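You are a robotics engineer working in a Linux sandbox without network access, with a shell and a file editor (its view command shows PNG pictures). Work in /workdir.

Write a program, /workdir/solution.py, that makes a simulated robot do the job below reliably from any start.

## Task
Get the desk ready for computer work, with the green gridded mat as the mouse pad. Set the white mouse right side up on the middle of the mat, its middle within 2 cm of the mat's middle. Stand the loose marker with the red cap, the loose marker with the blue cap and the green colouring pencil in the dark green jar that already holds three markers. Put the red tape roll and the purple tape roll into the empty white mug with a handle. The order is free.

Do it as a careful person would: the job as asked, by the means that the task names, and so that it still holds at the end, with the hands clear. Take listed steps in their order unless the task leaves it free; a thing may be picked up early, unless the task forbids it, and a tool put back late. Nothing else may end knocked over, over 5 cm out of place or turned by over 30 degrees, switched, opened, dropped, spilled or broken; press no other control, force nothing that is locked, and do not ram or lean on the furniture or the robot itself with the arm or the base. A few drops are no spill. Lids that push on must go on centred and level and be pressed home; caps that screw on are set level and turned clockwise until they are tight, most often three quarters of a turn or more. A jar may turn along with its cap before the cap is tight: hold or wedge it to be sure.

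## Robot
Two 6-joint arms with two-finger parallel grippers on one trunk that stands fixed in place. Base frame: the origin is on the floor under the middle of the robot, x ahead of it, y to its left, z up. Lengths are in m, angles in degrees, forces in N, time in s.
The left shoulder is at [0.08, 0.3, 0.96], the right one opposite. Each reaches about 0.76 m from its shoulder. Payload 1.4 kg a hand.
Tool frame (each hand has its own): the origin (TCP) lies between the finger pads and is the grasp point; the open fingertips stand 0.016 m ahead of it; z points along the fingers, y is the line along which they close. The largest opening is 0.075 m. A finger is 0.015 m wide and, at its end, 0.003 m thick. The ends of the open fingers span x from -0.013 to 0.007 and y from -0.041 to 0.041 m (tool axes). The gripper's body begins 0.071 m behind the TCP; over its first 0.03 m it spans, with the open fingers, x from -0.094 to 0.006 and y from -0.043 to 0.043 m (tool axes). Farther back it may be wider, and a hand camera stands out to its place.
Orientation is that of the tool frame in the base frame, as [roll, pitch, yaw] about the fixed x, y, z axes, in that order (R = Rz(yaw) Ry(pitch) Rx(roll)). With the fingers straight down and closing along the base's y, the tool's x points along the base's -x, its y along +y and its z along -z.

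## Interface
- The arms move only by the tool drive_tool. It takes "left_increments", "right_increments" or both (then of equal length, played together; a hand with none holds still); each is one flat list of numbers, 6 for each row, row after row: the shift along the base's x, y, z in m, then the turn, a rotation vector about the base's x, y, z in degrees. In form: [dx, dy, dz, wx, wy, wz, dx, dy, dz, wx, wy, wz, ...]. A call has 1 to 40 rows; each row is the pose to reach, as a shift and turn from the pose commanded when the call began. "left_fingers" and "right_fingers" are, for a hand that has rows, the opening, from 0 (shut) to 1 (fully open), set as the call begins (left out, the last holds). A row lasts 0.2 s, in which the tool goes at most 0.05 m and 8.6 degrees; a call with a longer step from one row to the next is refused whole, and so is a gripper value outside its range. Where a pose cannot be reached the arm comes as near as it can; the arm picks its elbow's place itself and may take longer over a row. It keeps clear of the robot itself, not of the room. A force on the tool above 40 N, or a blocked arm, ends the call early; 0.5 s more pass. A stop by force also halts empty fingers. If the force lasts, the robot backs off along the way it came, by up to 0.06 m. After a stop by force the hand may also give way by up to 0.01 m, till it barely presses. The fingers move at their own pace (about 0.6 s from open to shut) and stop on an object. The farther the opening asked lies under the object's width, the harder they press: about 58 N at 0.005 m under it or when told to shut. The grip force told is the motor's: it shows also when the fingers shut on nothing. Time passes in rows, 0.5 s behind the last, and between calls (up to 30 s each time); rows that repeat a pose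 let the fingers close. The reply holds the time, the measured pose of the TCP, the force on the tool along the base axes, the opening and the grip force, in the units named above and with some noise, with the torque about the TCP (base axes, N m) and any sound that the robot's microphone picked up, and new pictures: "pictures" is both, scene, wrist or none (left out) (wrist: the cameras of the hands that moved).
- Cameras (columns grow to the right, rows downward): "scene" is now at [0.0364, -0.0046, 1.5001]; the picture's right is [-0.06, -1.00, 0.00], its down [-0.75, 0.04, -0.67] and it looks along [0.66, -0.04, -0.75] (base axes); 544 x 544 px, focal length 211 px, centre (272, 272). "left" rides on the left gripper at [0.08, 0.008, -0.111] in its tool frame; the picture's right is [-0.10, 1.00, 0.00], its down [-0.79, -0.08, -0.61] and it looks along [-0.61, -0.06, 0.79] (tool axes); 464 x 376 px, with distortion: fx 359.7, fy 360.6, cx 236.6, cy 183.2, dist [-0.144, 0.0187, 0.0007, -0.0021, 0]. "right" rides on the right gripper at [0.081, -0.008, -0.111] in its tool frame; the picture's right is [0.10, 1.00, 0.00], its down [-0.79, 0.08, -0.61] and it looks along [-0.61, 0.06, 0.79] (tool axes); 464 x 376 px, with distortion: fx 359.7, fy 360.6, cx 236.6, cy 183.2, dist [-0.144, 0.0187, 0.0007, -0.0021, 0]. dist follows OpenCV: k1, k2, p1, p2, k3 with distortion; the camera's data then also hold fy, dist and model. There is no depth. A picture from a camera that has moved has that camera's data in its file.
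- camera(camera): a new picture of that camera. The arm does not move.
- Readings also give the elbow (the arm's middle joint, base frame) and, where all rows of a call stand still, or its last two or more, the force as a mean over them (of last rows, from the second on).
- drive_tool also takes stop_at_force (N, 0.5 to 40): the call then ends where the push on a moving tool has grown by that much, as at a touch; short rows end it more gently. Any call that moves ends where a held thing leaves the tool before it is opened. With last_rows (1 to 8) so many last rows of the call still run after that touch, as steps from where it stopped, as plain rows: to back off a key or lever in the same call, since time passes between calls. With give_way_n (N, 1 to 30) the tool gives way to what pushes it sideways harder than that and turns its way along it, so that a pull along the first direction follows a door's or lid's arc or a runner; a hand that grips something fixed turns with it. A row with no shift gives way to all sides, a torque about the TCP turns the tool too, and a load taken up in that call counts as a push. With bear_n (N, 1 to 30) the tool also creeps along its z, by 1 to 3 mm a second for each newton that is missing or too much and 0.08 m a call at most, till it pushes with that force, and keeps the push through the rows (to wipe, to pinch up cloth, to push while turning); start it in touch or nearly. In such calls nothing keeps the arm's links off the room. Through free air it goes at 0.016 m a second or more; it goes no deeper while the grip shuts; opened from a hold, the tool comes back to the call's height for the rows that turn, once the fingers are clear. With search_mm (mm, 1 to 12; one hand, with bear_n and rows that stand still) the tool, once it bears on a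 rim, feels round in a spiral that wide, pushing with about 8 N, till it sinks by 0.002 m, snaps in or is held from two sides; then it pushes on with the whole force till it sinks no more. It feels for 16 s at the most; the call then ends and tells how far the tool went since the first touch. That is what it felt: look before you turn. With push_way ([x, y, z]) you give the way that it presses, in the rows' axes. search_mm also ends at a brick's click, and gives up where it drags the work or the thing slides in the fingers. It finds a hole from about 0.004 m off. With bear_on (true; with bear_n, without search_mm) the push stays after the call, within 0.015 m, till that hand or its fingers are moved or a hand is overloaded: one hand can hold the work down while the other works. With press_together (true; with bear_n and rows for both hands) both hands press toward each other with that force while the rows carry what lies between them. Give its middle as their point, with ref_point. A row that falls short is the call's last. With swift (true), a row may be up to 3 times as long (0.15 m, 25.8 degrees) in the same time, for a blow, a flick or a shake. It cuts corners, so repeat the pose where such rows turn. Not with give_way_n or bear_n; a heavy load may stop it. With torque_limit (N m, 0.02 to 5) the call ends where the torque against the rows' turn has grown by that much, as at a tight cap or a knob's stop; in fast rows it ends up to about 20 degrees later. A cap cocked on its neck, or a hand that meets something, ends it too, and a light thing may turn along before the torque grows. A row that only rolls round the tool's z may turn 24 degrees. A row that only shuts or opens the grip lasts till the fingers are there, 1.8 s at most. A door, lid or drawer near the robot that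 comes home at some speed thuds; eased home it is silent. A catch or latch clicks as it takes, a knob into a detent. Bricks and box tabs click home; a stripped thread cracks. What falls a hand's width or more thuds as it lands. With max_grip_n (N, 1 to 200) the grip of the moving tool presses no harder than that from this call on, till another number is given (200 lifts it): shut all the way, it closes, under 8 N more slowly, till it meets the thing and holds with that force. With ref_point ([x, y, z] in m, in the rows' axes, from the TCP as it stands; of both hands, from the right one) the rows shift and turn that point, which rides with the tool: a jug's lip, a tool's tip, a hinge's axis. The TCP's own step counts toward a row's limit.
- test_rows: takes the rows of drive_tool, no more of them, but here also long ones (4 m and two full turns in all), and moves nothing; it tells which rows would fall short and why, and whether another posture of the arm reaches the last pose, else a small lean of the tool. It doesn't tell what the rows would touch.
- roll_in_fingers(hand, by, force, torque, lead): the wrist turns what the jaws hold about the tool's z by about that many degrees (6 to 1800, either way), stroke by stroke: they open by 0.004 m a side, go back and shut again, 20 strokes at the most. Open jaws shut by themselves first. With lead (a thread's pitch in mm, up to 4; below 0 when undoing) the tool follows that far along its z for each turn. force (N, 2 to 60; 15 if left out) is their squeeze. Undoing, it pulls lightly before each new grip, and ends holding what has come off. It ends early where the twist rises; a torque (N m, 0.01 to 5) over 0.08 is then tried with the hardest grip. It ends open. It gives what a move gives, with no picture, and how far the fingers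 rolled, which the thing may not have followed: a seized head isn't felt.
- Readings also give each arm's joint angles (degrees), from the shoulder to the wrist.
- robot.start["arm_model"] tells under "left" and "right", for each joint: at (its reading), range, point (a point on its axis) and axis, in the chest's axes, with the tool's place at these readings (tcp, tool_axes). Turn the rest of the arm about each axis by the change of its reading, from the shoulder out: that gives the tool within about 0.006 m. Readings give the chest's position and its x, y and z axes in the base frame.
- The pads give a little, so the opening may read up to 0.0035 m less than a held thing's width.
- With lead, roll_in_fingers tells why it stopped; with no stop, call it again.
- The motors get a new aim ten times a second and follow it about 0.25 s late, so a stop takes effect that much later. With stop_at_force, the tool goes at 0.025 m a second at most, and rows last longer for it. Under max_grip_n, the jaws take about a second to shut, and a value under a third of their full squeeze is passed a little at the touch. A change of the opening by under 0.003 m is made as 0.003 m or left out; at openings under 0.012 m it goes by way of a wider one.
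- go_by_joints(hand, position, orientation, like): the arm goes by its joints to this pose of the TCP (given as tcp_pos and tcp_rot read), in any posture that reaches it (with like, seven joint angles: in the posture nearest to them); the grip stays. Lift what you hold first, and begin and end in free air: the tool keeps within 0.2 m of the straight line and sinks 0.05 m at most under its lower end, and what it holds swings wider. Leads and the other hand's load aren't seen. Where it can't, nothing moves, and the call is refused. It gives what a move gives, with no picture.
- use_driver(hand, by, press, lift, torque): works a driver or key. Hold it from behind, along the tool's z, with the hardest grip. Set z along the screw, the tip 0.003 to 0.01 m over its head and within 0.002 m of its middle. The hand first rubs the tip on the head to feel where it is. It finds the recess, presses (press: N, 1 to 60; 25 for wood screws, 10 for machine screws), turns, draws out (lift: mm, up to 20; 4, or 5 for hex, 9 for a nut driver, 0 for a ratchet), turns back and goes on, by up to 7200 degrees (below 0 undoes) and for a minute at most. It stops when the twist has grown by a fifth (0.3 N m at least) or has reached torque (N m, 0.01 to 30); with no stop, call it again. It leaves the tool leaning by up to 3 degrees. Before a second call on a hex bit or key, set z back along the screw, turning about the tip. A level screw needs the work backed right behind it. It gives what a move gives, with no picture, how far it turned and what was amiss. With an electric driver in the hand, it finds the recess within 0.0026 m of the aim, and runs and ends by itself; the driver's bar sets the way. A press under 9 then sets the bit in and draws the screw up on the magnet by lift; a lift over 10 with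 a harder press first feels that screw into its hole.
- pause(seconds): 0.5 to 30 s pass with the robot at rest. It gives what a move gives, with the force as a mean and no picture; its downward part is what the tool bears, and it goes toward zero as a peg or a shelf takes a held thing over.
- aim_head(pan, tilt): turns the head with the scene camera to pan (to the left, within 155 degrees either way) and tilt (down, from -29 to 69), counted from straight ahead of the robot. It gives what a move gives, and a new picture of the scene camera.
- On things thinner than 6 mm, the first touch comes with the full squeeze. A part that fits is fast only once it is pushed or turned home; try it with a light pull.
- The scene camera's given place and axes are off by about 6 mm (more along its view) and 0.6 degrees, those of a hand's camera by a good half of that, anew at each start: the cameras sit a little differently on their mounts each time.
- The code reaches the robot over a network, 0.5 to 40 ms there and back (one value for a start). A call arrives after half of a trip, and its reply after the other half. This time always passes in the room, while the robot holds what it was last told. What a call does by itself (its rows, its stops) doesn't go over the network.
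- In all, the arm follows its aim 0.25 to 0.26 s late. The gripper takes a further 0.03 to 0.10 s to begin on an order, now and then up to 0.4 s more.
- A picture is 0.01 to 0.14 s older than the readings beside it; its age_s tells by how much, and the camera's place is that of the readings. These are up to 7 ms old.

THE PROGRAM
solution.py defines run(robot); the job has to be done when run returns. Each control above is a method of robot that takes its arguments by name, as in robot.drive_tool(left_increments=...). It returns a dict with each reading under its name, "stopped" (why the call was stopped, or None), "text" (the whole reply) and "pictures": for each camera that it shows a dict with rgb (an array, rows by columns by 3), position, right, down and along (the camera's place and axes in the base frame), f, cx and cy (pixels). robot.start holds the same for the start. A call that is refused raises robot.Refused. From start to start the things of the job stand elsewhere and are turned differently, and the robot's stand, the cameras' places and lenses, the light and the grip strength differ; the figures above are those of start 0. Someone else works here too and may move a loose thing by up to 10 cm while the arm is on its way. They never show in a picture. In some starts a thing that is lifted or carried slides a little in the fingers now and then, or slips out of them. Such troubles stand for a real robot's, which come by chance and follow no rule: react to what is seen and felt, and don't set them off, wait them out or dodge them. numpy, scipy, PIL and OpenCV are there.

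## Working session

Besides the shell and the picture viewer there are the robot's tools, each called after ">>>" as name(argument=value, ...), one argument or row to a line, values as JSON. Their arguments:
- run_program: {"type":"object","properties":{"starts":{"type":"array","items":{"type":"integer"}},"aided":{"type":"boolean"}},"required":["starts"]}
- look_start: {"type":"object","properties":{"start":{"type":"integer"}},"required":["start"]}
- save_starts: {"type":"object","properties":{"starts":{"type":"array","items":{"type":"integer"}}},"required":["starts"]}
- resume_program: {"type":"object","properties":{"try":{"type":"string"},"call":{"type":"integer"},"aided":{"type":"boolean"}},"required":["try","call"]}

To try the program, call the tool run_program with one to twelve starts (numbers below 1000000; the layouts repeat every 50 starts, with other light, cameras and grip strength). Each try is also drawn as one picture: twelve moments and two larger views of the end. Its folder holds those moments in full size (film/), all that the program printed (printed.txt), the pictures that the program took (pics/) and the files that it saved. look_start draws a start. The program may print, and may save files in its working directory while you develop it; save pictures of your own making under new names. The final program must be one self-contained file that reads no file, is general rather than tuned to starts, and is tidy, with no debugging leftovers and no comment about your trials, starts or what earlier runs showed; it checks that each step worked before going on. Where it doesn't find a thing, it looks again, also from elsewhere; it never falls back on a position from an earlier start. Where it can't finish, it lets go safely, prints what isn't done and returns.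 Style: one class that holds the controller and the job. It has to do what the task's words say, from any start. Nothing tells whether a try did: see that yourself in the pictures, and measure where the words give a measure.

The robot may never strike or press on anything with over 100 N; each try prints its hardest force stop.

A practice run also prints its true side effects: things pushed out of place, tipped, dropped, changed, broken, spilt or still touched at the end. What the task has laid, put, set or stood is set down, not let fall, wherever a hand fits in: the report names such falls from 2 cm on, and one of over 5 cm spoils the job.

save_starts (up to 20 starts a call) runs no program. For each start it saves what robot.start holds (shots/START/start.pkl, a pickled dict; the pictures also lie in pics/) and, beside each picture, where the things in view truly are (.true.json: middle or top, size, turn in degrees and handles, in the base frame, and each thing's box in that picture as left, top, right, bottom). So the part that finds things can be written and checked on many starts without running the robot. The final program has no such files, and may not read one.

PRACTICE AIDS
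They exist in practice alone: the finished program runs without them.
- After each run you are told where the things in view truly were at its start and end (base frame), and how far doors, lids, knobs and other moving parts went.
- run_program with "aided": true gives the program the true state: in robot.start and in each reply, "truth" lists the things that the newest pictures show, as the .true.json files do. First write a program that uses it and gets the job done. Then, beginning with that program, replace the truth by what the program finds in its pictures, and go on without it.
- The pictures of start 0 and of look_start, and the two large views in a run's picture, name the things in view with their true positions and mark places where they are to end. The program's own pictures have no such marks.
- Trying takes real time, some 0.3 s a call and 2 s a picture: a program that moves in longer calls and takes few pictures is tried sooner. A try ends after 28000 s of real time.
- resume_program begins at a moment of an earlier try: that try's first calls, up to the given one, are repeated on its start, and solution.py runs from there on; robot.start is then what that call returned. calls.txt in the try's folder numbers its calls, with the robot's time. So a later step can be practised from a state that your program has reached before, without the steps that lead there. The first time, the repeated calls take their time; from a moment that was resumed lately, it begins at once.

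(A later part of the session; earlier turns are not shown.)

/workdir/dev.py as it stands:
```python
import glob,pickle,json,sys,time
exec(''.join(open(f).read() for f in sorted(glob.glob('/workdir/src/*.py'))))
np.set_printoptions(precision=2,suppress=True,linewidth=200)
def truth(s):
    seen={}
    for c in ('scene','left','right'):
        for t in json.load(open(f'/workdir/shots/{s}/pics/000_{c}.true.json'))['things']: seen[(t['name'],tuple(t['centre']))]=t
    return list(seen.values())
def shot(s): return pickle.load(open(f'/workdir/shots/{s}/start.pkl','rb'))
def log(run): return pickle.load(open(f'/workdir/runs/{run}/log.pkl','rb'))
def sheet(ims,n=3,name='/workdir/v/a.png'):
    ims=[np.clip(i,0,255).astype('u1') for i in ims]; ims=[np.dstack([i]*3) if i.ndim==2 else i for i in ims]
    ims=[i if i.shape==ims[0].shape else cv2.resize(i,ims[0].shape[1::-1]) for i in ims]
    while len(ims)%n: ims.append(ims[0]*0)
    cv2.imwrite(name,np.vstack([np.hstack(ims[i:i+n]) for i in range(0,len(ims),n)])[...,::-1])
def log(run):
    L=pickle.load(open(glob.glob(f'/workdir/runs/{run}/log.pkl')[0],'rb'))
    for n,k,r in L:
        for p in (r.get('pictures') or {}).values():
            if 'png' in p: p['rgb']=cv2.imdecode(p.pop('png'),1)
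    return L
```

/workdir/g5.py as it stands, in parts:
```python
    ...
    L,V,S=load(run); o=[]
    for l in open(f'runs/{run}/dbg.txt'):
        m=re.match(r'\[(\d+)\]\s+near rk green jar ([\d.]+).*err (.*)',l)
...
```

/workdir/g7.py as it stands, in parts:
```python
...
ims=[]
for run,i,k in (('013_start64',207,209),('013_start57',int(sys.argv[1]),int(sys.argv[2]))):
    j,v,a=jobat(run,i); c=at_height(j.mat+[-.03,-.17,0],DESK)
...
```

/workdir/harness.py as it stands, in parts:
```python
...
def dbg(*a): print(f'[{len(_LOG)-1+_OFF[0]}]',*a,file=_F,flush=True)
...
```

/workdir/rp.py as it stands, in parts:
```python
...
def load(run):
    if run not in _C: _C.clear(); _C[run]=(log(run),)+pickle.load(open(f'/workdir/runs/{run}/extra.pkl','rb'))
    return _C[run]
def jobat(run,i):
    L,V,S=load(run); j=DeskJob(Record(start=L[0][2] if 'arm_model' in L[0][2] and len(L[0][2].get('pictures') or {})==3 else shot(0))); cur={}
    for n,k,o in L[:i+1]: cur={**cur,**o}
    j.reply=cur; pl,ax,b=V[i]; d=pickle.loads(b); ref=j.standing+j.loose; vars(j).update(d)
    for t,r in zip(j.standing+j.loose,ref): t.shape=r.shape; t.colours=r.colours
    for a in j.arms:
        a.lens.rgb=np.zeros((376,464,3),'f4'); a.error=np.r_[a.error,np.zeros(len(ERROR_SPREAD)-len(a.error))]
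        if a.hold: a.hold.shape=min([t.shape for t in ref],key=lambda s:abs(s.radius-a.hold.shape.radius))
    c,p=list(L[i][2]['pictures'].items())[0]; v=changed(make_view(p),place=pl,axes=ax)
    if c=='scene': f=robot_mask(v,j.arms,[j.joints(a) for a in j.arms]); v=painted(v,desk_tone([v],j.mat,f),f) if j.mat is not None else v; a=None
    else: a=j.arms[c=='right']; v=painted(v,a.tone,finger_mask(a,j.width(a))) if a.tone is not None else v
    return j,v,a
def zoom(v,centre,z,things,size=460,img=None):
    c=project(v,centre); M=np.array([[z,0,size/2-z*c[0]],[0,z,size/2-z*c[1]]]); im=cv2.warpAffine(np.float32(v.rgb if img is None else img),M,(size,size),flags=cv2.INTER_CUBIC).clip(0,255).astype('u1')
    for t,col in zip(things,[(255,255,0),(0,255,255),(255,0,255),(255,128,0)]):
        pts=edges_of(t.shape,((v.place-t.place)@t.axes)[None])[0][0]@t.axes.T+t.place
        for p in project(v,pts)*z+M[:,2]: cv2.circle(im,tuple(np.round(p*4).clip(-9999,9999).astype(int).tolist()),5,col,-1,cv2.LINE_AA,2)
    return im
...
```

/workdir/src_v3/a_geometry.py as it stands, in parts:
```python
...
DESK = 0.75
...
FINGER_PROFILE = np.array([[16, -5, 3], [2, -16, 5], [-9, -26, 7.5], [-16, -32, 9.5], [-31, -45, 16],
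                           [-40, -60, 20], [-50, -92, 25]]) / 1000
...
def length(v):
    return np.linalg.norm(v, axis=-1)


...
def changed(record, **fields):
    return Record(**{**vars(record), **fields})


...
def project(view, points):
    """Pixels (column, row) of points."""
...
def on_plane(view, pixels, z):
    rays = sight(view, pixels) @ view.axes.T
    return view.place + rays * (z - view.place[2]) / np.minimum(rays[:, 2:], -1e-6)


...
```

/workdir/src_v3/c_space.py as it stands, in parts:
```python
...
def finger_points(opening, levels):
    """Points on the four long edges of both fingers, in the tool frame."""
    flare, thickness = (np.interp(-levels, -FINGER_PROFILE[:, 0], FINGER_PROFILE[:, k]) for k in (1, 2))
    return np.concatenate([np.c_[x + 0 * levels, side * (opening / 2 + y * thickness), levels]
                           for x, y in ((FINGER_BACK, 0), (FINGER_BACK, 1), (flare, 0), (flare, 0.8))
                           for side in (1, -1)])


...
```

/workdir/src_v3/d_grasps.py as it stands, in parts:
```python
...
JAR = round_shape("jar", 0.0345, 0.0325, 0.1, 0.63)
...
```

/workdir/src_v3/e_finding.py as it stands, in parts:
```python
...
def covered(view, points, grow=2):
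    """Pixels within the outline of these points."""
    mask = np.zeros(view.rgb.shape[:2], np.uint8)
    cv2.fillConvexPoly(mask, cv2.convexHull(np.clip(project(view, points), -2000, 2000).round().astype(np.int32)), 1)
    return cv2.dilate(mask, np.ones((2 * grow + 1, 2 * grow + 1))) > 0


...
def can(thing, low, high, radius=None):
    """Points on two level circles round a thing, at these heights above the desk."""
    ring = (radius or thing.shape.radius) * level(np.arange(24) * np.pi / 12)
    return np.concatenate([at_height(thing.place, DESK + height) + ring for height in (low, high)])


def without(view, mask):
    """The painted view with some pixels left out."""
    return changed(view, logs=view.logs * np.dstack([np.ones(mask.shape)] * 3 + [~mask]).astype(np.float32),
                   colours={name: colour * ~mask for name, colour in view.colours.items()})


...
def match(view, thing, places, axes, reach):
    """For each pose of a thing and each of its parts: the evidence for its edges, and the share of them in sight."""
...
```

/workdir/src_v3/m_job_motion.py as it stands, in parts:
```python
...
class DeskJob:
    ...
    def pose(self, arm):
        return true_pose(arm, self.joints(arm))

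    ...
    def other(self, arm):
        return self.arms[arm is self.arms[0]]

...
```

View /workdir/v/a.png

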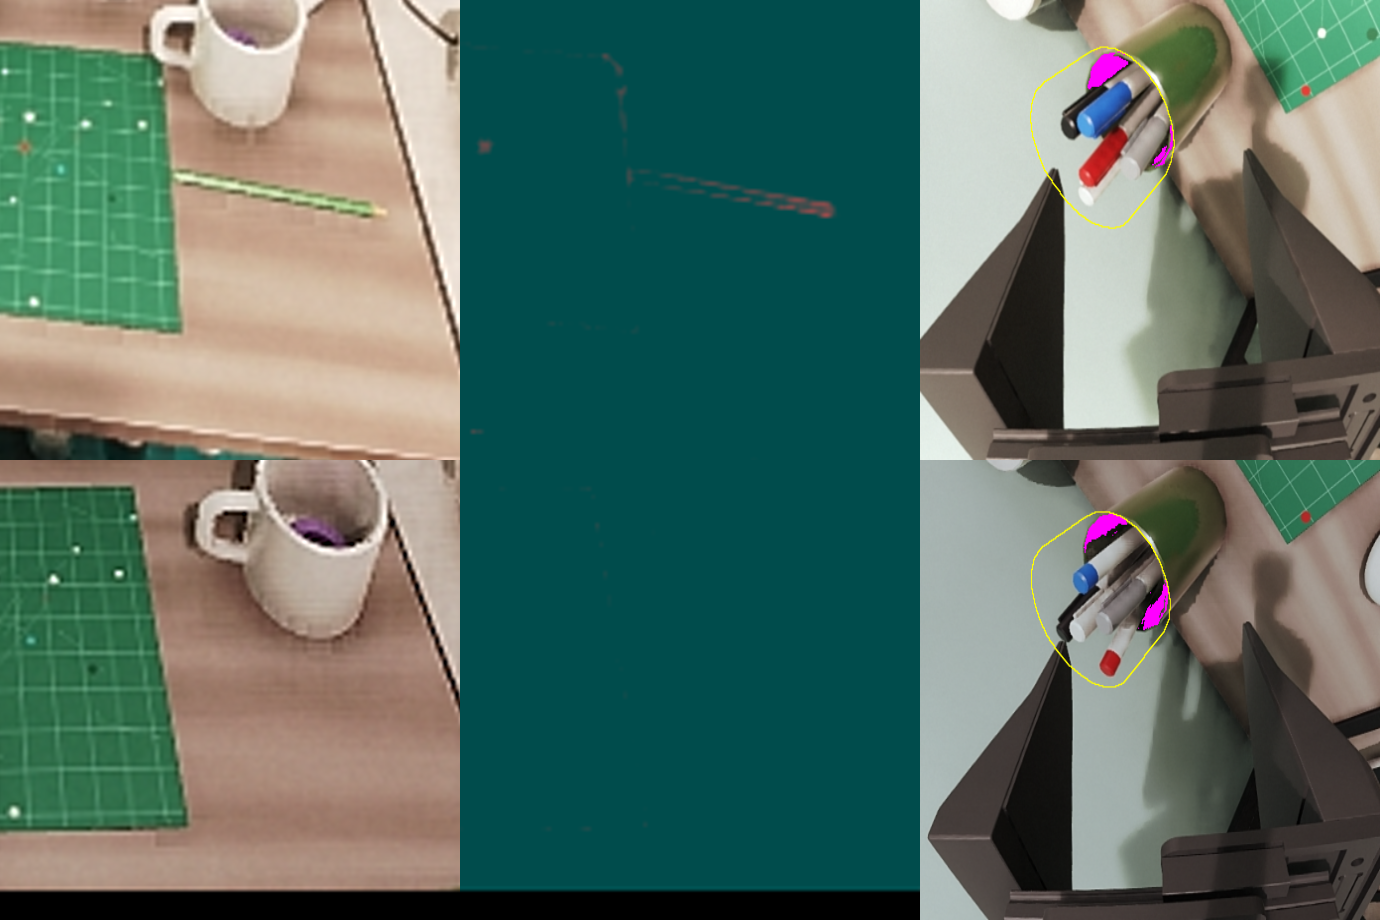

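```bash
cd /workdir && cat > g8.py <<'E'
from rp import *
import re
j,v,a=jobat('013_start57',187); print(v.place,v.axes[:,2],on_plane(v,[[272,543],[400,543]],DESK), project(v,np.array([.301,-.25,.753])), j.desk.place[0]-j.desk.half[0])
c=np.array([.33,-.2,DESK]); ims=[zoom(v,c,2,[]),zoom(v,c,2,[],img=np.dstack([v.colours['green'],v.logs[...,3]*.3,v.logs[...,3]*.3])*255)]
sheet(ims,2)
C=[]
for run in ['013_start%d'%s for s in (57,58,60,61,64,65,66,67)]+['012_start%d'%s for s in (9,23,51,53,56)]+['011_start%d'%s for s in (22,25,32,76)]:
    for l in open(f'runs/{run}/dbg.txt'):
        m=re.match(r'\[(\d+)\]\s+(within (marker|green)|near rk green jar)',l)
        if not m: continue
        i=int(m[1]); L=load(run)[0]
        if not L[i][2].get('pictures') or any(c[:2]==(run,i) for c in C): continue
        j,v,a=jobat(run,i)
        if a is None or j.jar.place is None or any(b.hold and b.hold.shape.radius<.004 for b in j.arms): continue
        pos='within green' in l and run[-2:] not in('57','64')
        if a.hand!=None and 'within' in l:
            b=j.other(a); tool,axes=j.pose(b); v=without(v,covered(v,tool+finger_points(b.opening,FINGER_PROFILE[:,0])@axes.T))
        C.append((run,i,pos,changed(v,rgb=v.rgb.astype('u1'),colours={'green':v.colours['green'].astype('f2')},logs=(v.logs[...,:3]-a.tone+[.16,0,-.09]).astype('f2')),j.jar.place))
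pickle.dump(C,open('/tmp/pencil.pkl','wb')); print(len(C))
E
python3 g8.py; cat > g9.py <<'E'
from dev import *
C=pickle.load(open('/tmp/pencil.pkl','rb')); R={}
for run,i,pos,v,p in C:
    jar=Record(place=p,shape=JAR); reg=can(jar,.11,.165,.045); px=(length(reg.mean(0)-v.place)/v.focus[0])**2*1e4
    m=covered(v,reg,0); sil=covered(v,can(jar,0,JAR.height,JAR.radius+.004),1); g=v.colours['green']>.7; G=v.logs[...,1]; warm=v.logs[...,0]-v.logs[...,1]
    for name,mask in dict(all=m&g,out=m&g&~sil,b7=m&g&(G>-.7),b5=m&g&(G>-.5),w=m&g&(warm<-.35),wb=m&g&(warm<-.35)&(G>-.8)).items(): R.setdefault((name,pos),[]).append(mask.sum()*px)
for k,v in R.items(): print(k,len(v),np.sort(v)[:6] if k[1] else np.sort(v)[-6:])
E
python3 g9.py
```

```text
[ 0.06 -0.    1.54] [ 0.9  -0.01 -0.44] [[ 0.31 -0.01  0.75]
 [ 0.3  -0.29  0.75]] [384.19 545.32] 0.31525469187887634
103
('all', False) 89 [ 7.62  7.77  8.    8.09  9.83 11.14]
('out', False) 89 [0.09 0.11 0.12 0.12 0.13 0.24]
('b7', False) 89 [1.56 1.66 1.74 1.96 1.97 4.56]
('b5', False) 89 [1.28 1.3  1.31 1.38 1.5  4.2 ]
('w', False) 89 [0.   0.   0.   0.   0.02 2.7 ]
('wb', False) 89 [0.   0.   0.   0.   0.   2.58]
('all', True) 14 [1.94 2.53 3.2  3.31 3.9  4.02]
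('out', True) 14 [1.14 1.19 1.5  1.52 1.68 1.85]
('b7', True) 14 [0.48 1.01 1.24 1.31 1.51 1.61]
('b5', True) 14 [0.26 0.76 0.77 0.78 0.93 1.18]
('w', True) 14 [1.13 1.14 1.81 1.98 2.1  2.82]
('wb', True) 14 [0.63 1.06 1.14 1.19 1.72 1.79]
```

View /workdir/v/a.png

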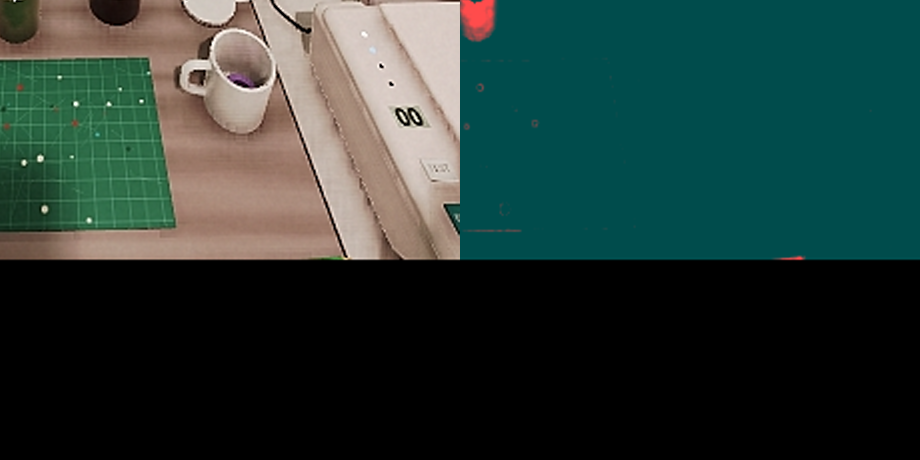

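```bash
cd /workdir && ls && wc -l src/*.py && cat build.sh
```

```text
D.pkl
V.pkl
__pycache__
an2.py
an3.py
an4.py
an5.py
an6.py
an7.py
an8.py
an9.py
build.sh
cs.py
cs2.py
cs3.py
dev.py
e1.py
e2.py
e3.py
e4.py
e5.py
e6.py
e7.py
e8.py
e9.py
ed.py
ed1.py
ed2.py
ed3.py
ed4.py
ed5.py
ed6.py
empty.py
f1.py
f2.py
f3.py
f4.py
f5.py
f6.py
f7.py
f7j.py
f8.py
f8j.py
fin.py
g1.py
g2.py
g3.py
g4.py
g5.py
g6.py
g7.py
g8.py
g9.py
harness.py
kin.py
mkstate.py
mont.py
p1.py
p2.py
p3.py
p4.py
p5.py
pics
reach.py
rm.py
rp.py
runs
sag.pkl
sag.py
sag2.py
sag3.py
shots
solution.py
src
src_v1
src_v2
src_v3
start0
state_blob.py
summ.sh
t1.py
t2.py
t3.py
t4.py
tab.py
tab2.py
tab3.py
tworld.py
v
v1.py
v2.py
v3.py
vis.py
x1.py
x2.py
x3.py
  255 src/a_geometry.py
  180 src/b_calibration.py
  114 src/c_space.py
  258 src/d_grasps.py
  245 src/e_finding.py
  155 src/m_job_motion.py
   74 src/n_job_calibration.py
  105 src/o_job_looking.py
  299 src/p_job_handling.py
 1685 total
#!/bin/bash
cd /workdir; if [ -n "$1" ]; then cat src/*.py harness.py "$@" > solution.py; else cat src/*.py > solution.py; fi; python3 -m py_compile solution.py
```

```bash
cd /workdir && cat src/a_*.py src/b_*.py src/c_*.py
```

```text
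"""Get the desk ready: tape rolls into the mug, pens into the jar, mouse onto the mat.

The gridded mat doubles as a calibration target: the head camera and both arms are
measured against it first, so that all later poses are true poses in the base frame.
"""
from functools import cache
from types import SimpleNamespace as Record

import cv2
import numpy as np
from scipy import ndimage
from scipy.optimize import least_squares
from scipy.spatial.transform import Rotation

DESK = 0.75
MAT_TOP = DESK + 0.002
MAT_HALF = np.array([0.13, 0.095])
GRID = 0.02

UP = np.array([0.0, 0.0, 1.0])
MOVING_JOINTS = [0, 1, 3, 4, 5, 6]
FULL_OPENING = 0.075
# A finger from tip to root: tool z, tool x of its flared edge, thickness.
FINGER_PROFILE = np.array([[16, -5, 3], [2, -16, 5], [-9, -26, 7.5], [-16, -32, 9.5], [-31, -45, 16],
                           [-40, -60, 20], [-50, -92, 25]]) / 1000
FINGER_BACK = 0.007
FINGER_TIP = np.array([0.001, 0.0, 0.016])
FINGER_WAY = np.array([0.326, 0.0, 0.945])
BODY_SPHERES = 17
NO_LOAD = np.zeros((0, 4))
# Friction lets a joint rest this far behind its command, going down and going up in angle.
JOINT_DRAG = np.radians([[-0.33, -1.0, -0.5, -0.45, -0.35, -0.3], [0.33, 0.62, 0.5, 0.3, 0.3, 0.35]])
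# The gears' play lets a joint trail its motor's reading by this much.
JOINT_PLAY = np.radians([0.13, 0.07, 0.0, 0.0, 0.06, 0.05])
# Spread of an arm's errors: joint zeros, place and turn of its base and of its camera, place of its hand.
ERROR_SPREAD = np.r_[np.radians([1, 1, 1, 2.5, 2.5, 2.5]), [0.005] * 3, np.radians([0.7] * 3),
                     [0.004] * 3, np.radians([0.35] * 3), [0.002, 0.002, 0.004]]
# Two edges of an open finger in the tool frame, as the hand camera sees them.
FINGER_EDGES = np.array([
    [[6.2, 40.6, 16.1], [6.9, 42.5, 2.1], [6.1, 45.1, -9.3], [6.8, 46.8, -15.8], [5.9, 56.8, -37.1]],
    [[5.2, 37.9, 16.4], [-4.2, 37.6, 15.1], [-7.1, 37.4, 11.5], [-21.9, 37.8, -4.8], [-29.7, 38.3, -14.1]]]) / 1000


# ---------------------------------------------------------------- geometry

def unit(v):
    v = np.asarray(v, float)
    return v / np.maximum(np.linalg.norm(v, axis=-1, keepdims=True), 1e-12)


def length(v):
    return np.linalg.norm(v, axis=-1)


def turn(vector):
    """Rotation matrices of rotation vectors."""
    vector = np.asarray(vector, float)
    return Rotation.from_rotvec(vector.reshape(-1, 3).copy()).as_matrix().reshape(vector.shape + (3,))


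def turn_vector(matrix):
    return Rotation.from_matrix(matrix).as_rotvec()


def about(axis, angle):
    return turn(np.multiply.outer(angle, np.eye(3)["xyz".index(axis)]))


def apply(matrix, v):
    return np.einsum("...ij,...j->...i", matrix, v)


def level(angle):
    """Horizontal unit vectors with these headings."""
    return np.stack([np.cos(angle), np.sin(angle), np.zeros(np.shape(angle))], -1)


def heading(v):
    return np.arctan2(v[..., 1], v[..., 0])


def at_height(point, z):
    return np.asarray(point, float)[..., :2] @ np.eye(3)[:2] + np.multiply.outer(z, UP)


def combinations(*ranges):
    return np.stack(np.meshgrid(*ranges, indexing="ij"), -1).reshape(-1, len(ranges))


def tool_axes(azimuth, lean=0.0, side=0.0, roll=0.0):
    """Fingers down, then leant ahead and to the left of an azimuth and rolled."""
    return (about("z", azimuth) @ about("y", -np.asarray(lean)) @ about("x", side)
            @ np.diag([-1.0, 1.0, -1.0]) @ about("z", roll))


# ---------------------------------------------------------------- arms

def read_pose(reply, hand):
    axes = Rotation.from_euler("xyz", reply[hand + "_tcp_rot"], degrees=True).as_matrix()
    return np.array(reply[hand + "_tcp_pos"]), axes


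def read_joints(reply, hand):
    return np.radians(reply[hand + "_joint angles"])[MOVING_JOINTS]


def make_arm(start, hand):
    """Link lengths, joint ranges and camera mount of one arm."""
    model = start["arm_model"][hand]
    chest = np.array(start["chest position"])
    at = np.radians(model["at"])[MOVING_JOINTS]
    point = np.array(model["point"])[MOVING_JOINTS] + chest
    axis = unit(np.array(model["axis"])[MOVING_JOINTS])
    wrist = point[5] + axis[5] * ((point[4] - point[5]) @ axis[5])
    upper, fore = point[2] - point[1], point[3] - point[2]
    place, axes = read_pose(start, hand)
    camera = make_view(start["pictures"][hand])
    return Record(
        hand=hand, sign=np.sign(axis[0, 2]), base=at_height(point[0], point[1, 2]),
        links=(length((point[1] - point[0])[:2]), length(upper), length(fore), length(wrist - point[3])),
        crook=at[2] - np.arccos(unit(upper) @ unit(fore)),
        wrist=np.array(model["tool_axes"]) @ (wrist - chest - model["tcp"]),
        limits=np.radians(model["range"])[MOVING_JOINTS],
        eye=axes.T @ (camera.place - place), eye_axes=axes.T @ camera.axes, lens=camera,
        error=0 * ERROR_SPREAD, command=(place, axes), aim=read_joints(start, hand),
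        opening=FULL_OPENING, hold=None, load=NO_LOAD, tone=None, watching=False)


def forward(arm, q):
    """Tool pose as the motors would read it at these joint angles."""
    q = np.moveaxis(np.asarray(q), -1, 0)
    azimuth, lean, fore = arm.sign * q[0], np.pi - q[1] - q[2] - q[3], q[1] + q[2] - arm.crook
    axes = tool_axes(azimuth, lean, arm.sign * (np.pi / 2 - q[4]), arm.sign * q[5])
    shoulder, upper, lower, hand = arm.links
    out = shoulder + upper * np.sin(q[1]) + lower * np.sin(fore) + hand * np.sin(lean)
    rise = upper * np.cos(q[1]) + lower * np.cos(fore) - hand * np.cos(lean)
    return arm.base + at_height(level(azimuth) * out[..., None], rise) - axes @ arm.wrist, axes


def inverse(arm, place, axes):
    """Joint angles that read as this tool pose; NaN where it is too far."""
    wrist = place + axes @ arm.wrist - arm.base
    azimuth = heading(wrist)
    local = about("z", -azimuth) @ axes
    lean = np.arctan2(local[..., 0, 2], -local[..., 2, 2])
    side = np.arcsin(np.clip(local[..., 1, 2], -1, 1))
    rest = about("x", -side) @ about("y", lean) @ local
    roll = np.arctan2(rest[..., 1, 0], -rest[..., 0, 0])
    shoulder, upper, lower, hand = arm.links
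    out = length(wrist[..., :2]) - shoulder - hand * np.sin(lean)
    rise = wrist[..., 2] + hand * np.cos(lean)
    cosine = (out ** 2 + rise ** 2 - upper ** 2 - lower ** 2) / (2 * upper * lower)
    bend = np.arccos(np.where(np.abs(cosine) <= 1, cosine, np.nan))
    lift = np.arctan2(out, rise) - np.arctan2(lower * np.sin(bend), upper + lower * cosine)
    elbow = bend + arm.crook
    return np.stack([arm.sign * azimuth, lift, elbow, np.pi - lean - lift - elbow,
                     np.pi / 2 - arm.sign * side, arm.sign * roll], -1)


def sag(arm, q):
    """How far the joints give under the arm's own weight."""
    hand = 1.6 * np.sin(q[..., 1:4].sum(-1))
    elbow = hand + 5.1 * np.sin(q[..., 1] + q[..., 2] - arm.crook)
    shoulder = elbow + 8.5 * np.sin(q[..., 1])
    return np.stack([shoulder, elbow, hand], -1) * [0.0007, 0.001, 0.0025] @ np.eye(6)[1:4]


def true_pose(arm, q, error=None):
    """Where the tool truly is at these joint readings."""
    error = arm.error if error is None else error
    place, axes = forward(arm, q + sag(arm, q) + error[:6])
    tilt = turn(error[9:12])
    return arm.base + error[6:9] + apply(tilt, place + axes @ error[18:] - arm.base), tilt @ axes


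def joints_for(arm, place, axes):
    """Joint readings at which the tool truly has this pose."""
    back = turn(-arm.error[9:12])
    place = arm.base + apply(back, place - axes @ arm.error[18:] - arm.base - arm.error[6:9])
    q = inverse(arm, place, back @ axes) - arm.error[:6]
    return q - sag(arm, q - sag(arm, q))


def eye_pose(arm, q, error=None):
    """Where the hand camera truly is at these joint readings."""
    error = arm.error if error is None else error
    place, axes = true_pose(arm, q, error)
    return place + axes @ (arm.eye + error[12:15]), axes @ turn(error[15:18]) @ arm.eye_axes


def joint_room(arm, q):
    """Least angle left to a joint's end or to the stretched elbow; negative if out of reach."""
    room = np.minimum(q - arm.limits[:, 0], arm.limits[:, 1] - q).min(-1)
    return np.nan_to_num(np.minimum(room, q[..., 2] - arm.crook - np.radians(10)), nan=-1.0)


# ---------------------------------------------------------------- cameras

def make_view(picture):
    u, _, vt = np.linalg.svd(np.array([picture["right"], picture["down"], picture["along"]]).T)
    return Record(rgb=np.asarray(picture["rgb"], np.float32), place=np.array(picture["position"], float),
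                  axes=u @ vt, focus=np.array([picture["f"], picture.get("fy", picture["f"])]),
                  centre=np.array([picture["cx"], picture["cy"]]) - 0.5,
                  dist=np.array(picture.get("dist", np.zeros(5)), float))


def changed(record, **fields):
    return Record(**{**vars(record), **fields})


def from_hand(view, arm, q):
    """A hand camera's view with the pose that it truly has at these joint readings."""
    place, axes = eye_pose(arm, q)
    return changed(view, place=place, axes=axes)


def project(view, points):
    """Pixels (column, row) of points."""
    local = (points - view.place) @ view.axes
    depth = np.maximum(local[..., 2], 1e-3)
    x, y = local[..., 0] / depth, local[..., 1] / depth
    k1, k2, p1, p2, k3 = view.dist
    r2 = np.minimum(x * x + y * y, 2.0)
    gain = 1 + r2 * (k1 + r2 * (k2 + r2 * k3)) + 2 * np.clip(p1 * y + p2 * x, -0.1, 0.1)
    return np.stack([x * gain + p2 * r2, y * gain + p1 * r2], -1) * view.focus + view.centre


def sight(view, pixels):
    """Lines of sight through pixels, in the camera's own axes."""
    flat = ((np.asarray(pixels, float) - view.centre) / view.focus).reshape(-1, 1, 2)
    flat = cv2.undistortPoints(flat, np.eye(3), view.dist).reshape(-1, 2)
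    return np.c_[flat, np.ones(len(flat))]


def on_plane(view, pixels, z):
    rays = sight(view, pixels) @ view.axes.T
    return view.place + rays * (z - view.place[2]) / np.minimum(rays[:, 2:], -1e-6)


def sample(image, pixels, outside=0.0):
    """Interpolated values of a picture of up to four channels."""
    flat = np.reshape(pixels, (-1, 2)).astype(np.float32)
    rows = np.pad(flat, ((0, 1024 - len(flat) % 1024), (0, 0))).reshape(-1, 1024, 2)
    values = cv2.remap(np.asarray(image, np.float32), rows, None, cv2.INTER_LINEAR, borderValue=(outside,) * 4)
    return values.reshape((-1,) + image.shape[2:])[:len(flat)].reshape(pixels.shape[:-1] + image.shape[2:])


def blur(image, sigma):
    return cv2.GaussianBlur(np.asarray(image, np.float32), (0, 0), sigma)


def ramp(value, low, high):
    return np.clip((value - low) / (high - low), 0, 1)


# ---------------------------------------------------------------- calibration

def mat_colour(rgb):
    r, g, b = np.moveaxis(rgb + 4.0, -1, 0)
    return ramp(r / g, 0.8, 0.65) * ramp(b / r, 0.85, 1.05) * ramp(b / g, 1.0, 0.9)


def find_mat(view):
    """Rough middle and turn of the mat in a head picture, or None."""
    cell, reach = 0.005, 0.9
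    ticks = np.arange(-reach, reach + cell / 2, cell)
    ground = at_height(combinations(ticks, ticks), MAT_TOP).reshape(len(ticks), len(ticks), 3)
    green = sample(mat_colour(blur(view.rgb, 0.8)), project(view, ground))
    rough = ground.reshape(-1, 3)[np.argmax(blur(green, 0.06 / cell))]
    ticks = np.arange(-0.26, 0.26, cell)
    patch = at_height(combinations(ticks, ticks), 0.0).reshape(len(ticks), len(ticks), 3)
    size = np.round(2 * MAT_HALF / cell).astype(int)
    best = (0.0, None)
    for yaw in np.radians(np.arange(0, 180, 2)):
        points = rough + patch @ about("z", yaw).T
        cover = ndimage.uniform_filter(sample(green, (points[..., 1::-1] + reach) / cell), size)
        if cover.max() > best[0]:
            best = (cover.max(), np.r_[points.reshape(-1, 3)[np.argmax(cover), :2], yaw])
    return best[1] if best[0] > 0.6 else None


def mat_border(view, mat):
    """Pixels on the mat's border, with the outward normal (mat axes) of the side of each."""
    normals = np.repeat([[1, 0], [-1, 0], [0, 1], [0, -1]], 40, 0)
    local = (normals + np.tile(np.linspace(-0.92, 0.92, 40), 4)[:, None] * normals[:, ::-1]) * MAT_HALF
    offsets = np.linspace(-0.02, 0.02, 41)

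    def pixels(points):
        return project(view, at_height(mat, MAT_TOP) + at_height(points, 0.0) @ about("z", mat[2]).T)

    rgb = sample(view.rgb, pixels(local[:, None] + offsets[:, None] * normals[:, None]))
    green = mat_colour(rgb)
    slope = np.maximum(ndimage.gaussian_filter1d(rgb[..., 0], 2.0, order=1), 0) ** 4 + 1e-9
    clean = (green[:, :8].mean(1) > 0.7) & (green[:, -8:].mean(1) < 0.1) & (slope.max(1) > 5 ** 4)
    shift = slope @ offsets / slope.sum(1)
    return pixels(local + shift[:, None] * normals)[clean], normals[clean]


def corrected_head(view, error):
    return changed(view, place=view.place + view.axes @ error[:3], axes=view.axes @ turn(error[3:6]))


def fit_mat(views, mat, spread=1.0):
    """Mat (x, y, yaw) and mounting error of the head camera that best explain the views."""
    prior = np.r_[np.r_[0.005, 0.005, 0.01, np.radians([0.5] * 3)] * spread, 0.0007]
    x = np.r_[mat, np.zeros(7)]

    def misfit(x, borders):
        parts = [x[3:]]
        for view, (pixels, normals) in borders:
            points = on_plane(corrected_head(view, x[3:] * prior), pixels, MAT_TOP)
            local = ((points - at_height(x, 0.0)) @ about("z", x[2]))[:, :2]
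            gap = ((local * normals).sum(1) - np.abs(normals) @ MAT_HALF - x[9] * prior[6]) / 0.0015
            parts.append(gap / (1 + gap ** 2) ** 0.35)
        return np.concatenate(parts)

    for _ in range(3):
        borders = [(view, mat_border(corrected_head(view, x[3:] * prior), x[:3])) for view in views]
        borders = [border for border in borders if len(border[1][0])]
        x = least_squares(misfit, x, args=(borders,), x_scale="jac").x
    return x[:3], (x[3:] * prior)[:6]


def grid_lines(view):
    """Lines of sight to points on the mat's grid lines, and the normal of each line's plane."""
    green = (mat_colour(blur(view.rgb, 1.5)) > 0.3).astype(np.uint8)
    green = cv2.erode(cv2.morphologyEx(green, cv2.MORPH_CLOSE, np.ones((5, 5))), np.ones((7, 7))) > 0
    grey = np.log(view.rgb.mean(2) + 10)
    gx, gy, xx, yy, xy = (ndimage.gaussian_filter(grey, 1.3, order=order)
                          for order in ((0, 1), (1, 0), (0, 2), (2, 0), (1, 1)))
    spread = np.hypot((xx - yy) / 2, xy)
    across, along = (xx + yy) / 2 - spread, (xx + yy) / 2 + spread
    normal = level(0.5 * np.arctan2(-2 * xy, yy - xx))[..., :2]
    shift = -(gx * normal[..., 0] + gy * normal[..., 1]) / np.minimum(across, -1e-9)
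    ridge = green & (across < -0.012) & (np.abs(along) < -0.3 * across) & (np.abs(shift) < 0.5)
    if ridge.sum() < 300:
        return None
    pixels = np.argwhere(ridge)[:, ::-1] + normal[ridge] * shift[ridge][:, None]
    rays = sight(view, pixels)
    return rays, unit(np.cross(rays, sight(view, pixels + normal[ridge][:, ::-1] * [1, -1])))


def pose_from_grid(view, mat):
    """True place and axes of a hand camera that sees the mat's grid, or None."""
    lines = grid_lines(view)
    if lines is None:
        return None
    rays, planes = lines
    middle, mat_axes = at_height(mat, MAT_TOP), about("z", mat[2])

    # The two directions of the lines give the turn.
    axes = mat_axes.T @ view.axes
    for scale in (0.15, 0.1, 0.07, 0.05, 0.04, 0.04):
        normals = planes @ axes.T
        runs = np.argmin(np.abs(normals[:, :2]), 1)
        skew = normals[np.arange(len(runs)), runs]
        slope = np.cross(normals, np.eye(3)[runs])
        weighted = slope / (1 + (skew[:, None] / scale) ** 2) ** 2
        axes = turn(-np.linalg.solve(weighted.T @ slope + 0.01 * np.eye(3), weighted.T @ skew)) @ axes
    rays, across = rays[np.abs(skew) < 0.08], 1 - runs[np.abs(skew) < 0.08]

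    def phases(place, axes):
        down = rays @ axes.T
        hits = place[:2] - down[:, :2] * place[2] / down[:, 2:] - [0, GRID / 2]
        return np.exp(2j * np.pi * hits[np.arange(len(hits)), across] / GRID)

    def misfit(x):
        return np.angle(phases(x[:3], turn(x[3:]) @ axes))

    # Their spacing gives the height, their phase the place within one square.
    pivot = np.array([0.0, 0.0, 0.14])
    place = mat_axes.T @ (view.place + view.axes @ pivot - middle) - axes @ pivot
    rises = np.arange(-0.025, 0.025, 0.002)
    sums = np.array([phases(place + rise * UP, axes) @ np.eye(2)[across] for rise in rises])
    best = np.argmax(np.abs(sums).sum(1))
    x = np.r_[place + np.r_[-np.angle(sums[best]) * GRID / (2 * np.pi), rises[best]], 0, 0, 0]
    for scale in (0.5, 0.1):
        x = least_squares(misfit, x, loss="cauchy", f_scale=scale).x
    if np.mean(np.abs(misfit(x)) < 0.2) < 0.65:
        return None

    # The mat's outline tells which square.
    pixels = combinations(np.arange(2, view.rgb.shape[1], 4), np.arange(2, view.rgb.shape[0], 4))
    rgb = sample(blur(view.rgb, 1.5), pixels)
    vote = np.where(mat_colour(rgb) > 0.3, 1.0, -1.0 * (rgb.max(1) > 110))
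    hits = on_plane(changed(view, place=x[:3], axes=turn(x[3:]) @ axes), pixels, 0.0)[:, :2]
    squares = max(combinations(range(-2, 3), range(-2, 3)),
                  key=lambda n: vote @ (np.abs(hits + n * GRID) < MAT_HALF).all(1) - 3 * n @ n)
    return middle + mat_axes @ (x[:3] + at_height(squares * GRID, 0.0)), mat_axes @ turn(x[3:]) @ axes


def finger_outline():
    """Points on the edges of the open fingers, and the edges' direction there."""
    share = np.linspace(0.08, 0.92, 6)[:, None, None]
    edges = [edge * [1, side, 1] for edge in FINGER_EDGES for side in (1, -1)]
    points = [(edge[:-1] + share * np.diff(edge, axis=0)).reshape(-1, 3) for edge in edges]
    ways = [np.tile(unit(np.diff(edge, axis=0)), (len(share), 1)) for edge in edges]
    return np.concatenate(points), np.concatenate(ways)


def eye_shift(arm, rgb):
    """How far the hand camera sits from its given place, going by the open fingers' outline."""
    points, ways = finger_outline()
    view = changed(arm.lens, place=arm.eye, axes=arm.eye_axes)
    normals = unit(project(view, points + 0.001 * ways) - project(view, points))[:, ::-1] * [1, -1]
    green = np.log(rgb[..., 1] + 30)
    shift = np.zeros(3)
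    for step, sigma in ((0.0016, 3.0), (0.0005, 1.5), (0.00015, 1.0)):
        slope = np.dstack([ndimage.gaussian_filter(green, sigma, order=order) for order in ((0, 1), (1, 0))])
        trials = shift + combinations(*[np.arange(-7, 8) * step] * 3)
        across = (sample(slope, project(view, points - trials[:, None])) * normals).sum(-1)
        shift = trials[np.argmax(np.sqrt(np.abs(across)).sum(1))]
    return shift


def arm_misfit(arm, sightings, error):
    """Shift and turn by which the camera's aim misses (joint readings, true place, true axes) triples."""
    q, places, axes = (np.array(column) for column in zip(*sightings))
    place, turned = eye_pose(arm, q, error)
    return np.c_[place - places + (turned - axes) @ [0, 0, 0.2], turn_vector(turned @ axes.transpose(0, 2, 1))]


def fit_arm(arm, sightings, shift=None):
    """The errors of an arm that best explain the sightings and the shift of its camera."""
    def misfit(x):
        error = x * ERROR_SPREAD
        gap = (arm_misfit(arm, sightings, error) / np.repeat([0.0006, 0.002], 3)).ravel()
        parts = [gap / (1 + (gap / 2.5) ** 2) ** 0.35, x]
        if shift is not None:
            parts.append((turn(-error[15:18]) @ (arm.eye + error[12:15]) - arm.eye - shift) / 0.0004)
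        return np.concatenate(parts)

    return least_squares(misfit, arm.error / ERROR_SPREAD).x * ERROR_SPREAD


# ---------------------------------------------------------------- free space

def post(place, radius, height):
    """An upright cylinder on the desk."""
    return block(place, 0.0, (0.0, 0.0), height, radius)


def block(place, yaw, half, height, radius=0.0):
    """An upright box on the desk, its corners rounded by radius."""
    return Record(place=at_height(place, 0.0), axes=about("z", yaw), half=np.array(half), radius=radius,
                  top=DESK + height)


# The robot's own mounting plate, shoulders and neck.
OWN_BODY = [block((0.038, 0.0), 0.0, (0.118, 0.41), 0.148, 0.006), post((0.06, 0.3), 0.05, 0.25),
            post((0.06, -0.3), 0.05, 0.25), post((0.0, 0.0), 0.04, 0.8)]


def distance_to(solid, points):
    if hasattr(solid, "spheres"):
        return np.min([length(points - ball[:3]) - ball[3] for ball in solid.spheres], 0)
    beyond = np.abs((points - solid.place) @ solid.axes[:, :2]) - solid.half
    aside = length(np.maximum(beyond, 0)) + np.minimum(beyond.max(-1), 0) - solid.radius
    above = points[..., 2] - solid.top
    return np.hypot(np.maximum(aside, 0), np.maximum(above, 0)) + np.minimum(np.maximum(aside, above), 0)


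def finger_points(opening, levels):
    """Points on the four long edges of both fingers, in the tool frame."""
    flare, thickness = (np.interp(-levels, -FINGER_PROFILE[:, 0], FINGER_PROFILE[:, k]) for k in (1, 2))
    return np.concatenate([np.c_[x + 0 * levels, side * (opening / 2 + y * thickness), levels]
                           for x, y in ((FINGER_BACK, 0), (FINGER_BACK, 1), (flare, 0), (flare, 0.8))
                           for side in (1, -1)])


def arm_spheres(arm, q, opening, load):
    """Centres and radii of spheres that cover forearm and hand, and after those the fingers and a load."""
    wide = max(0.026, opening / 2 + 0.012)
    balls = [[x, y, -0.069, 0.021] for x in (-0.079, -0.044, -0.007) for y in (-wide, wide)]
    balls += [[-0.044, 0, z, 0.036] for z in (-0.09, -0.13, -0.17)]
    balls += [[0.087, arm.eye[1], -0.12, 0.018], [0.055, arm.eye[1], -0.12, 0.011], [0.025, 0, -0.12, 0.012]]
    fingers = finger_points(opening, FINGER_PROFILE[[0, 2, 4, 6], 0])
    balls = np.r_[balls, np.c_[fingers, np.tile([0.0, 0.002, 0.003, 0.004], 8)], load]
    place, axes = true_pose(arm, q)
    centres = place[..., None, :] + balls[:, :3] @ np.swapaxes(axes, -1, -2)
    wrist = place + axes @ arm.wrist
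    out, lift, lean = level(arm.sign * q[..., 0]), q[..., 1:2], np.pi - q[..., 1:4].sum(-1, keepdims=True)
    knuckle = wrist - arm.links[3] * (out * np.sin(lean) - UP * np.cos(lean))
    motor = wrist + 0.06 * (out * np.cos(lean) + UP * np.sin(lean))
    elbow = arm.base + out * (arm.links[0] + arm.links[1] * np.sin(lift)) + UP * arm.links[1] * np.cos(lift)
    links = np.stack([motor] + [knuckle + share * (elbow - knuckle) for share in (0, 0.33, 0.67, 1)], -2)
    return np.concatenate([links, centres], -2), np.r_[0.045, 0.052, 0.045, 0.045, 0.06, balls[:, 3]]


def clearance(arm, q, solids, opening, load, touching=False):
    """Least gap from the arm and its load to the solids and the desk, which fingers and load may be touching."""
    reachable = joint_room(arm, q) > 0
    centres, radii = arm_spheres(arm, q[reachable], opening, load)
    gaps = centres[..., 2] - DESK
    gaps[..., BODY_SPHERES:] += touching
    for solid in solids:
        gaps = np.minimum(gaps, distance_to(solid, centres))
    result = np.full(reachable.shape, -1.0)
    result[reachable] = (gaps - radii).min(-1)
    return result


def stroke_costs(arm, places, axes, solids, opening, load):
    """Joints along strokes (tool places, one orientation each) and how cramped each stroke is."""
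    q = joints_for(arm, places, np.broadcast_to(axes[:, None], places.shape + (3,)))
    room = joint_room(arm, q).min(1)
    gap = np.full(len(q), -1.0)
    gap[room > 0.025] = clearance(arm, q[room > 0.025], solids, opening, load, True).min(1)
    cost = 3 * ramp(room, 0.2, 0.025) ** 2 + 6 * ramp(gap, 0.018, 0.0) ** 2 + 2000 * np.maximum(-gap, 0)
    return q, np.where(gap > -0.004, cost, np.inf)


def straight(arm, start, start_axes, goal, goal_axes, step):
    """Joint waypoints along a straight line of the tool."""
    swing = turn_vector(goal_axes @ start_axes.T)
    count = int(np.ceil(max(length(goal - start), 0.25 * length(swing), 1e-6) / step))
    share = np.arange(1, count + 1)[:, None] / count
    return joints_for(arm, start + share * (goal - start), turn(share * swing) @ start_axes)


def find_path(arm, start, goal, solids, margin):
    """Short joint waypoints to the goal that keep a margin, or None."""
    inside = np.clip(start, arm.limits[:, 0] + 1e-3, arm.limits[:, 1] - 1e-3)
    inside[2] = max(inside[2], arm.crook + np.radians(10.1))
    ends = np.array([inside, goal])
    end_places, end_gaps = true_pose(arm, ends)[0], clearance(arm, ends, solids, arm.opening, arm.load)

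    def free(routes):
        q = np.concatenate([np.linspace(routes[:, k], routes[:, k + 1], 14, axis=1)
                            for k in range(routes.shape[1] - 1)], 1)
        away = length(true_pose(arm, q)[0][:, :, None] - end_places)
        needed = np.minimum((end_gaps - 0.003 + 7 * margin * away).min(-1), margin)
        return (clearance(arm, q, solids, arm.opening, arm.load) >= needed).all(1)

    if free(np.linspace(*ends, 3)[None])[0]:
        return [goal]
    random = np.random.default_rng(0)
    for spread in (0.05, 0.1, 0.2, 0.3, 0.45, 0.6):
        shares = np.sort(random.uniform(-0.1, 1.1, (150, 2, 1)), 1)
        vias = inside + shares * (goal - inside) + spread * random.normal(size=(150, 2, 6))
        vias[..., 1] -= spread * random.uniform(0, 1, (150, 1))
        routes = np.concatenate([np.broadcast_to(inside, (150, 1, 6)), vias, np.broadcast_to(goal, (150, 1, 6))], 1)
        routes = routes[(joint_room(arm, vias) > 0.03).all(1)]
        routes = routes[free(routes)] if len(routes) else routes
        if len(routes):
            return list(routes[np.argmin(length(np.diff(routes, axis=1) * [2, 3, 2, 1, 1, 0.5]).sum(1)), 1:])
    return None
```

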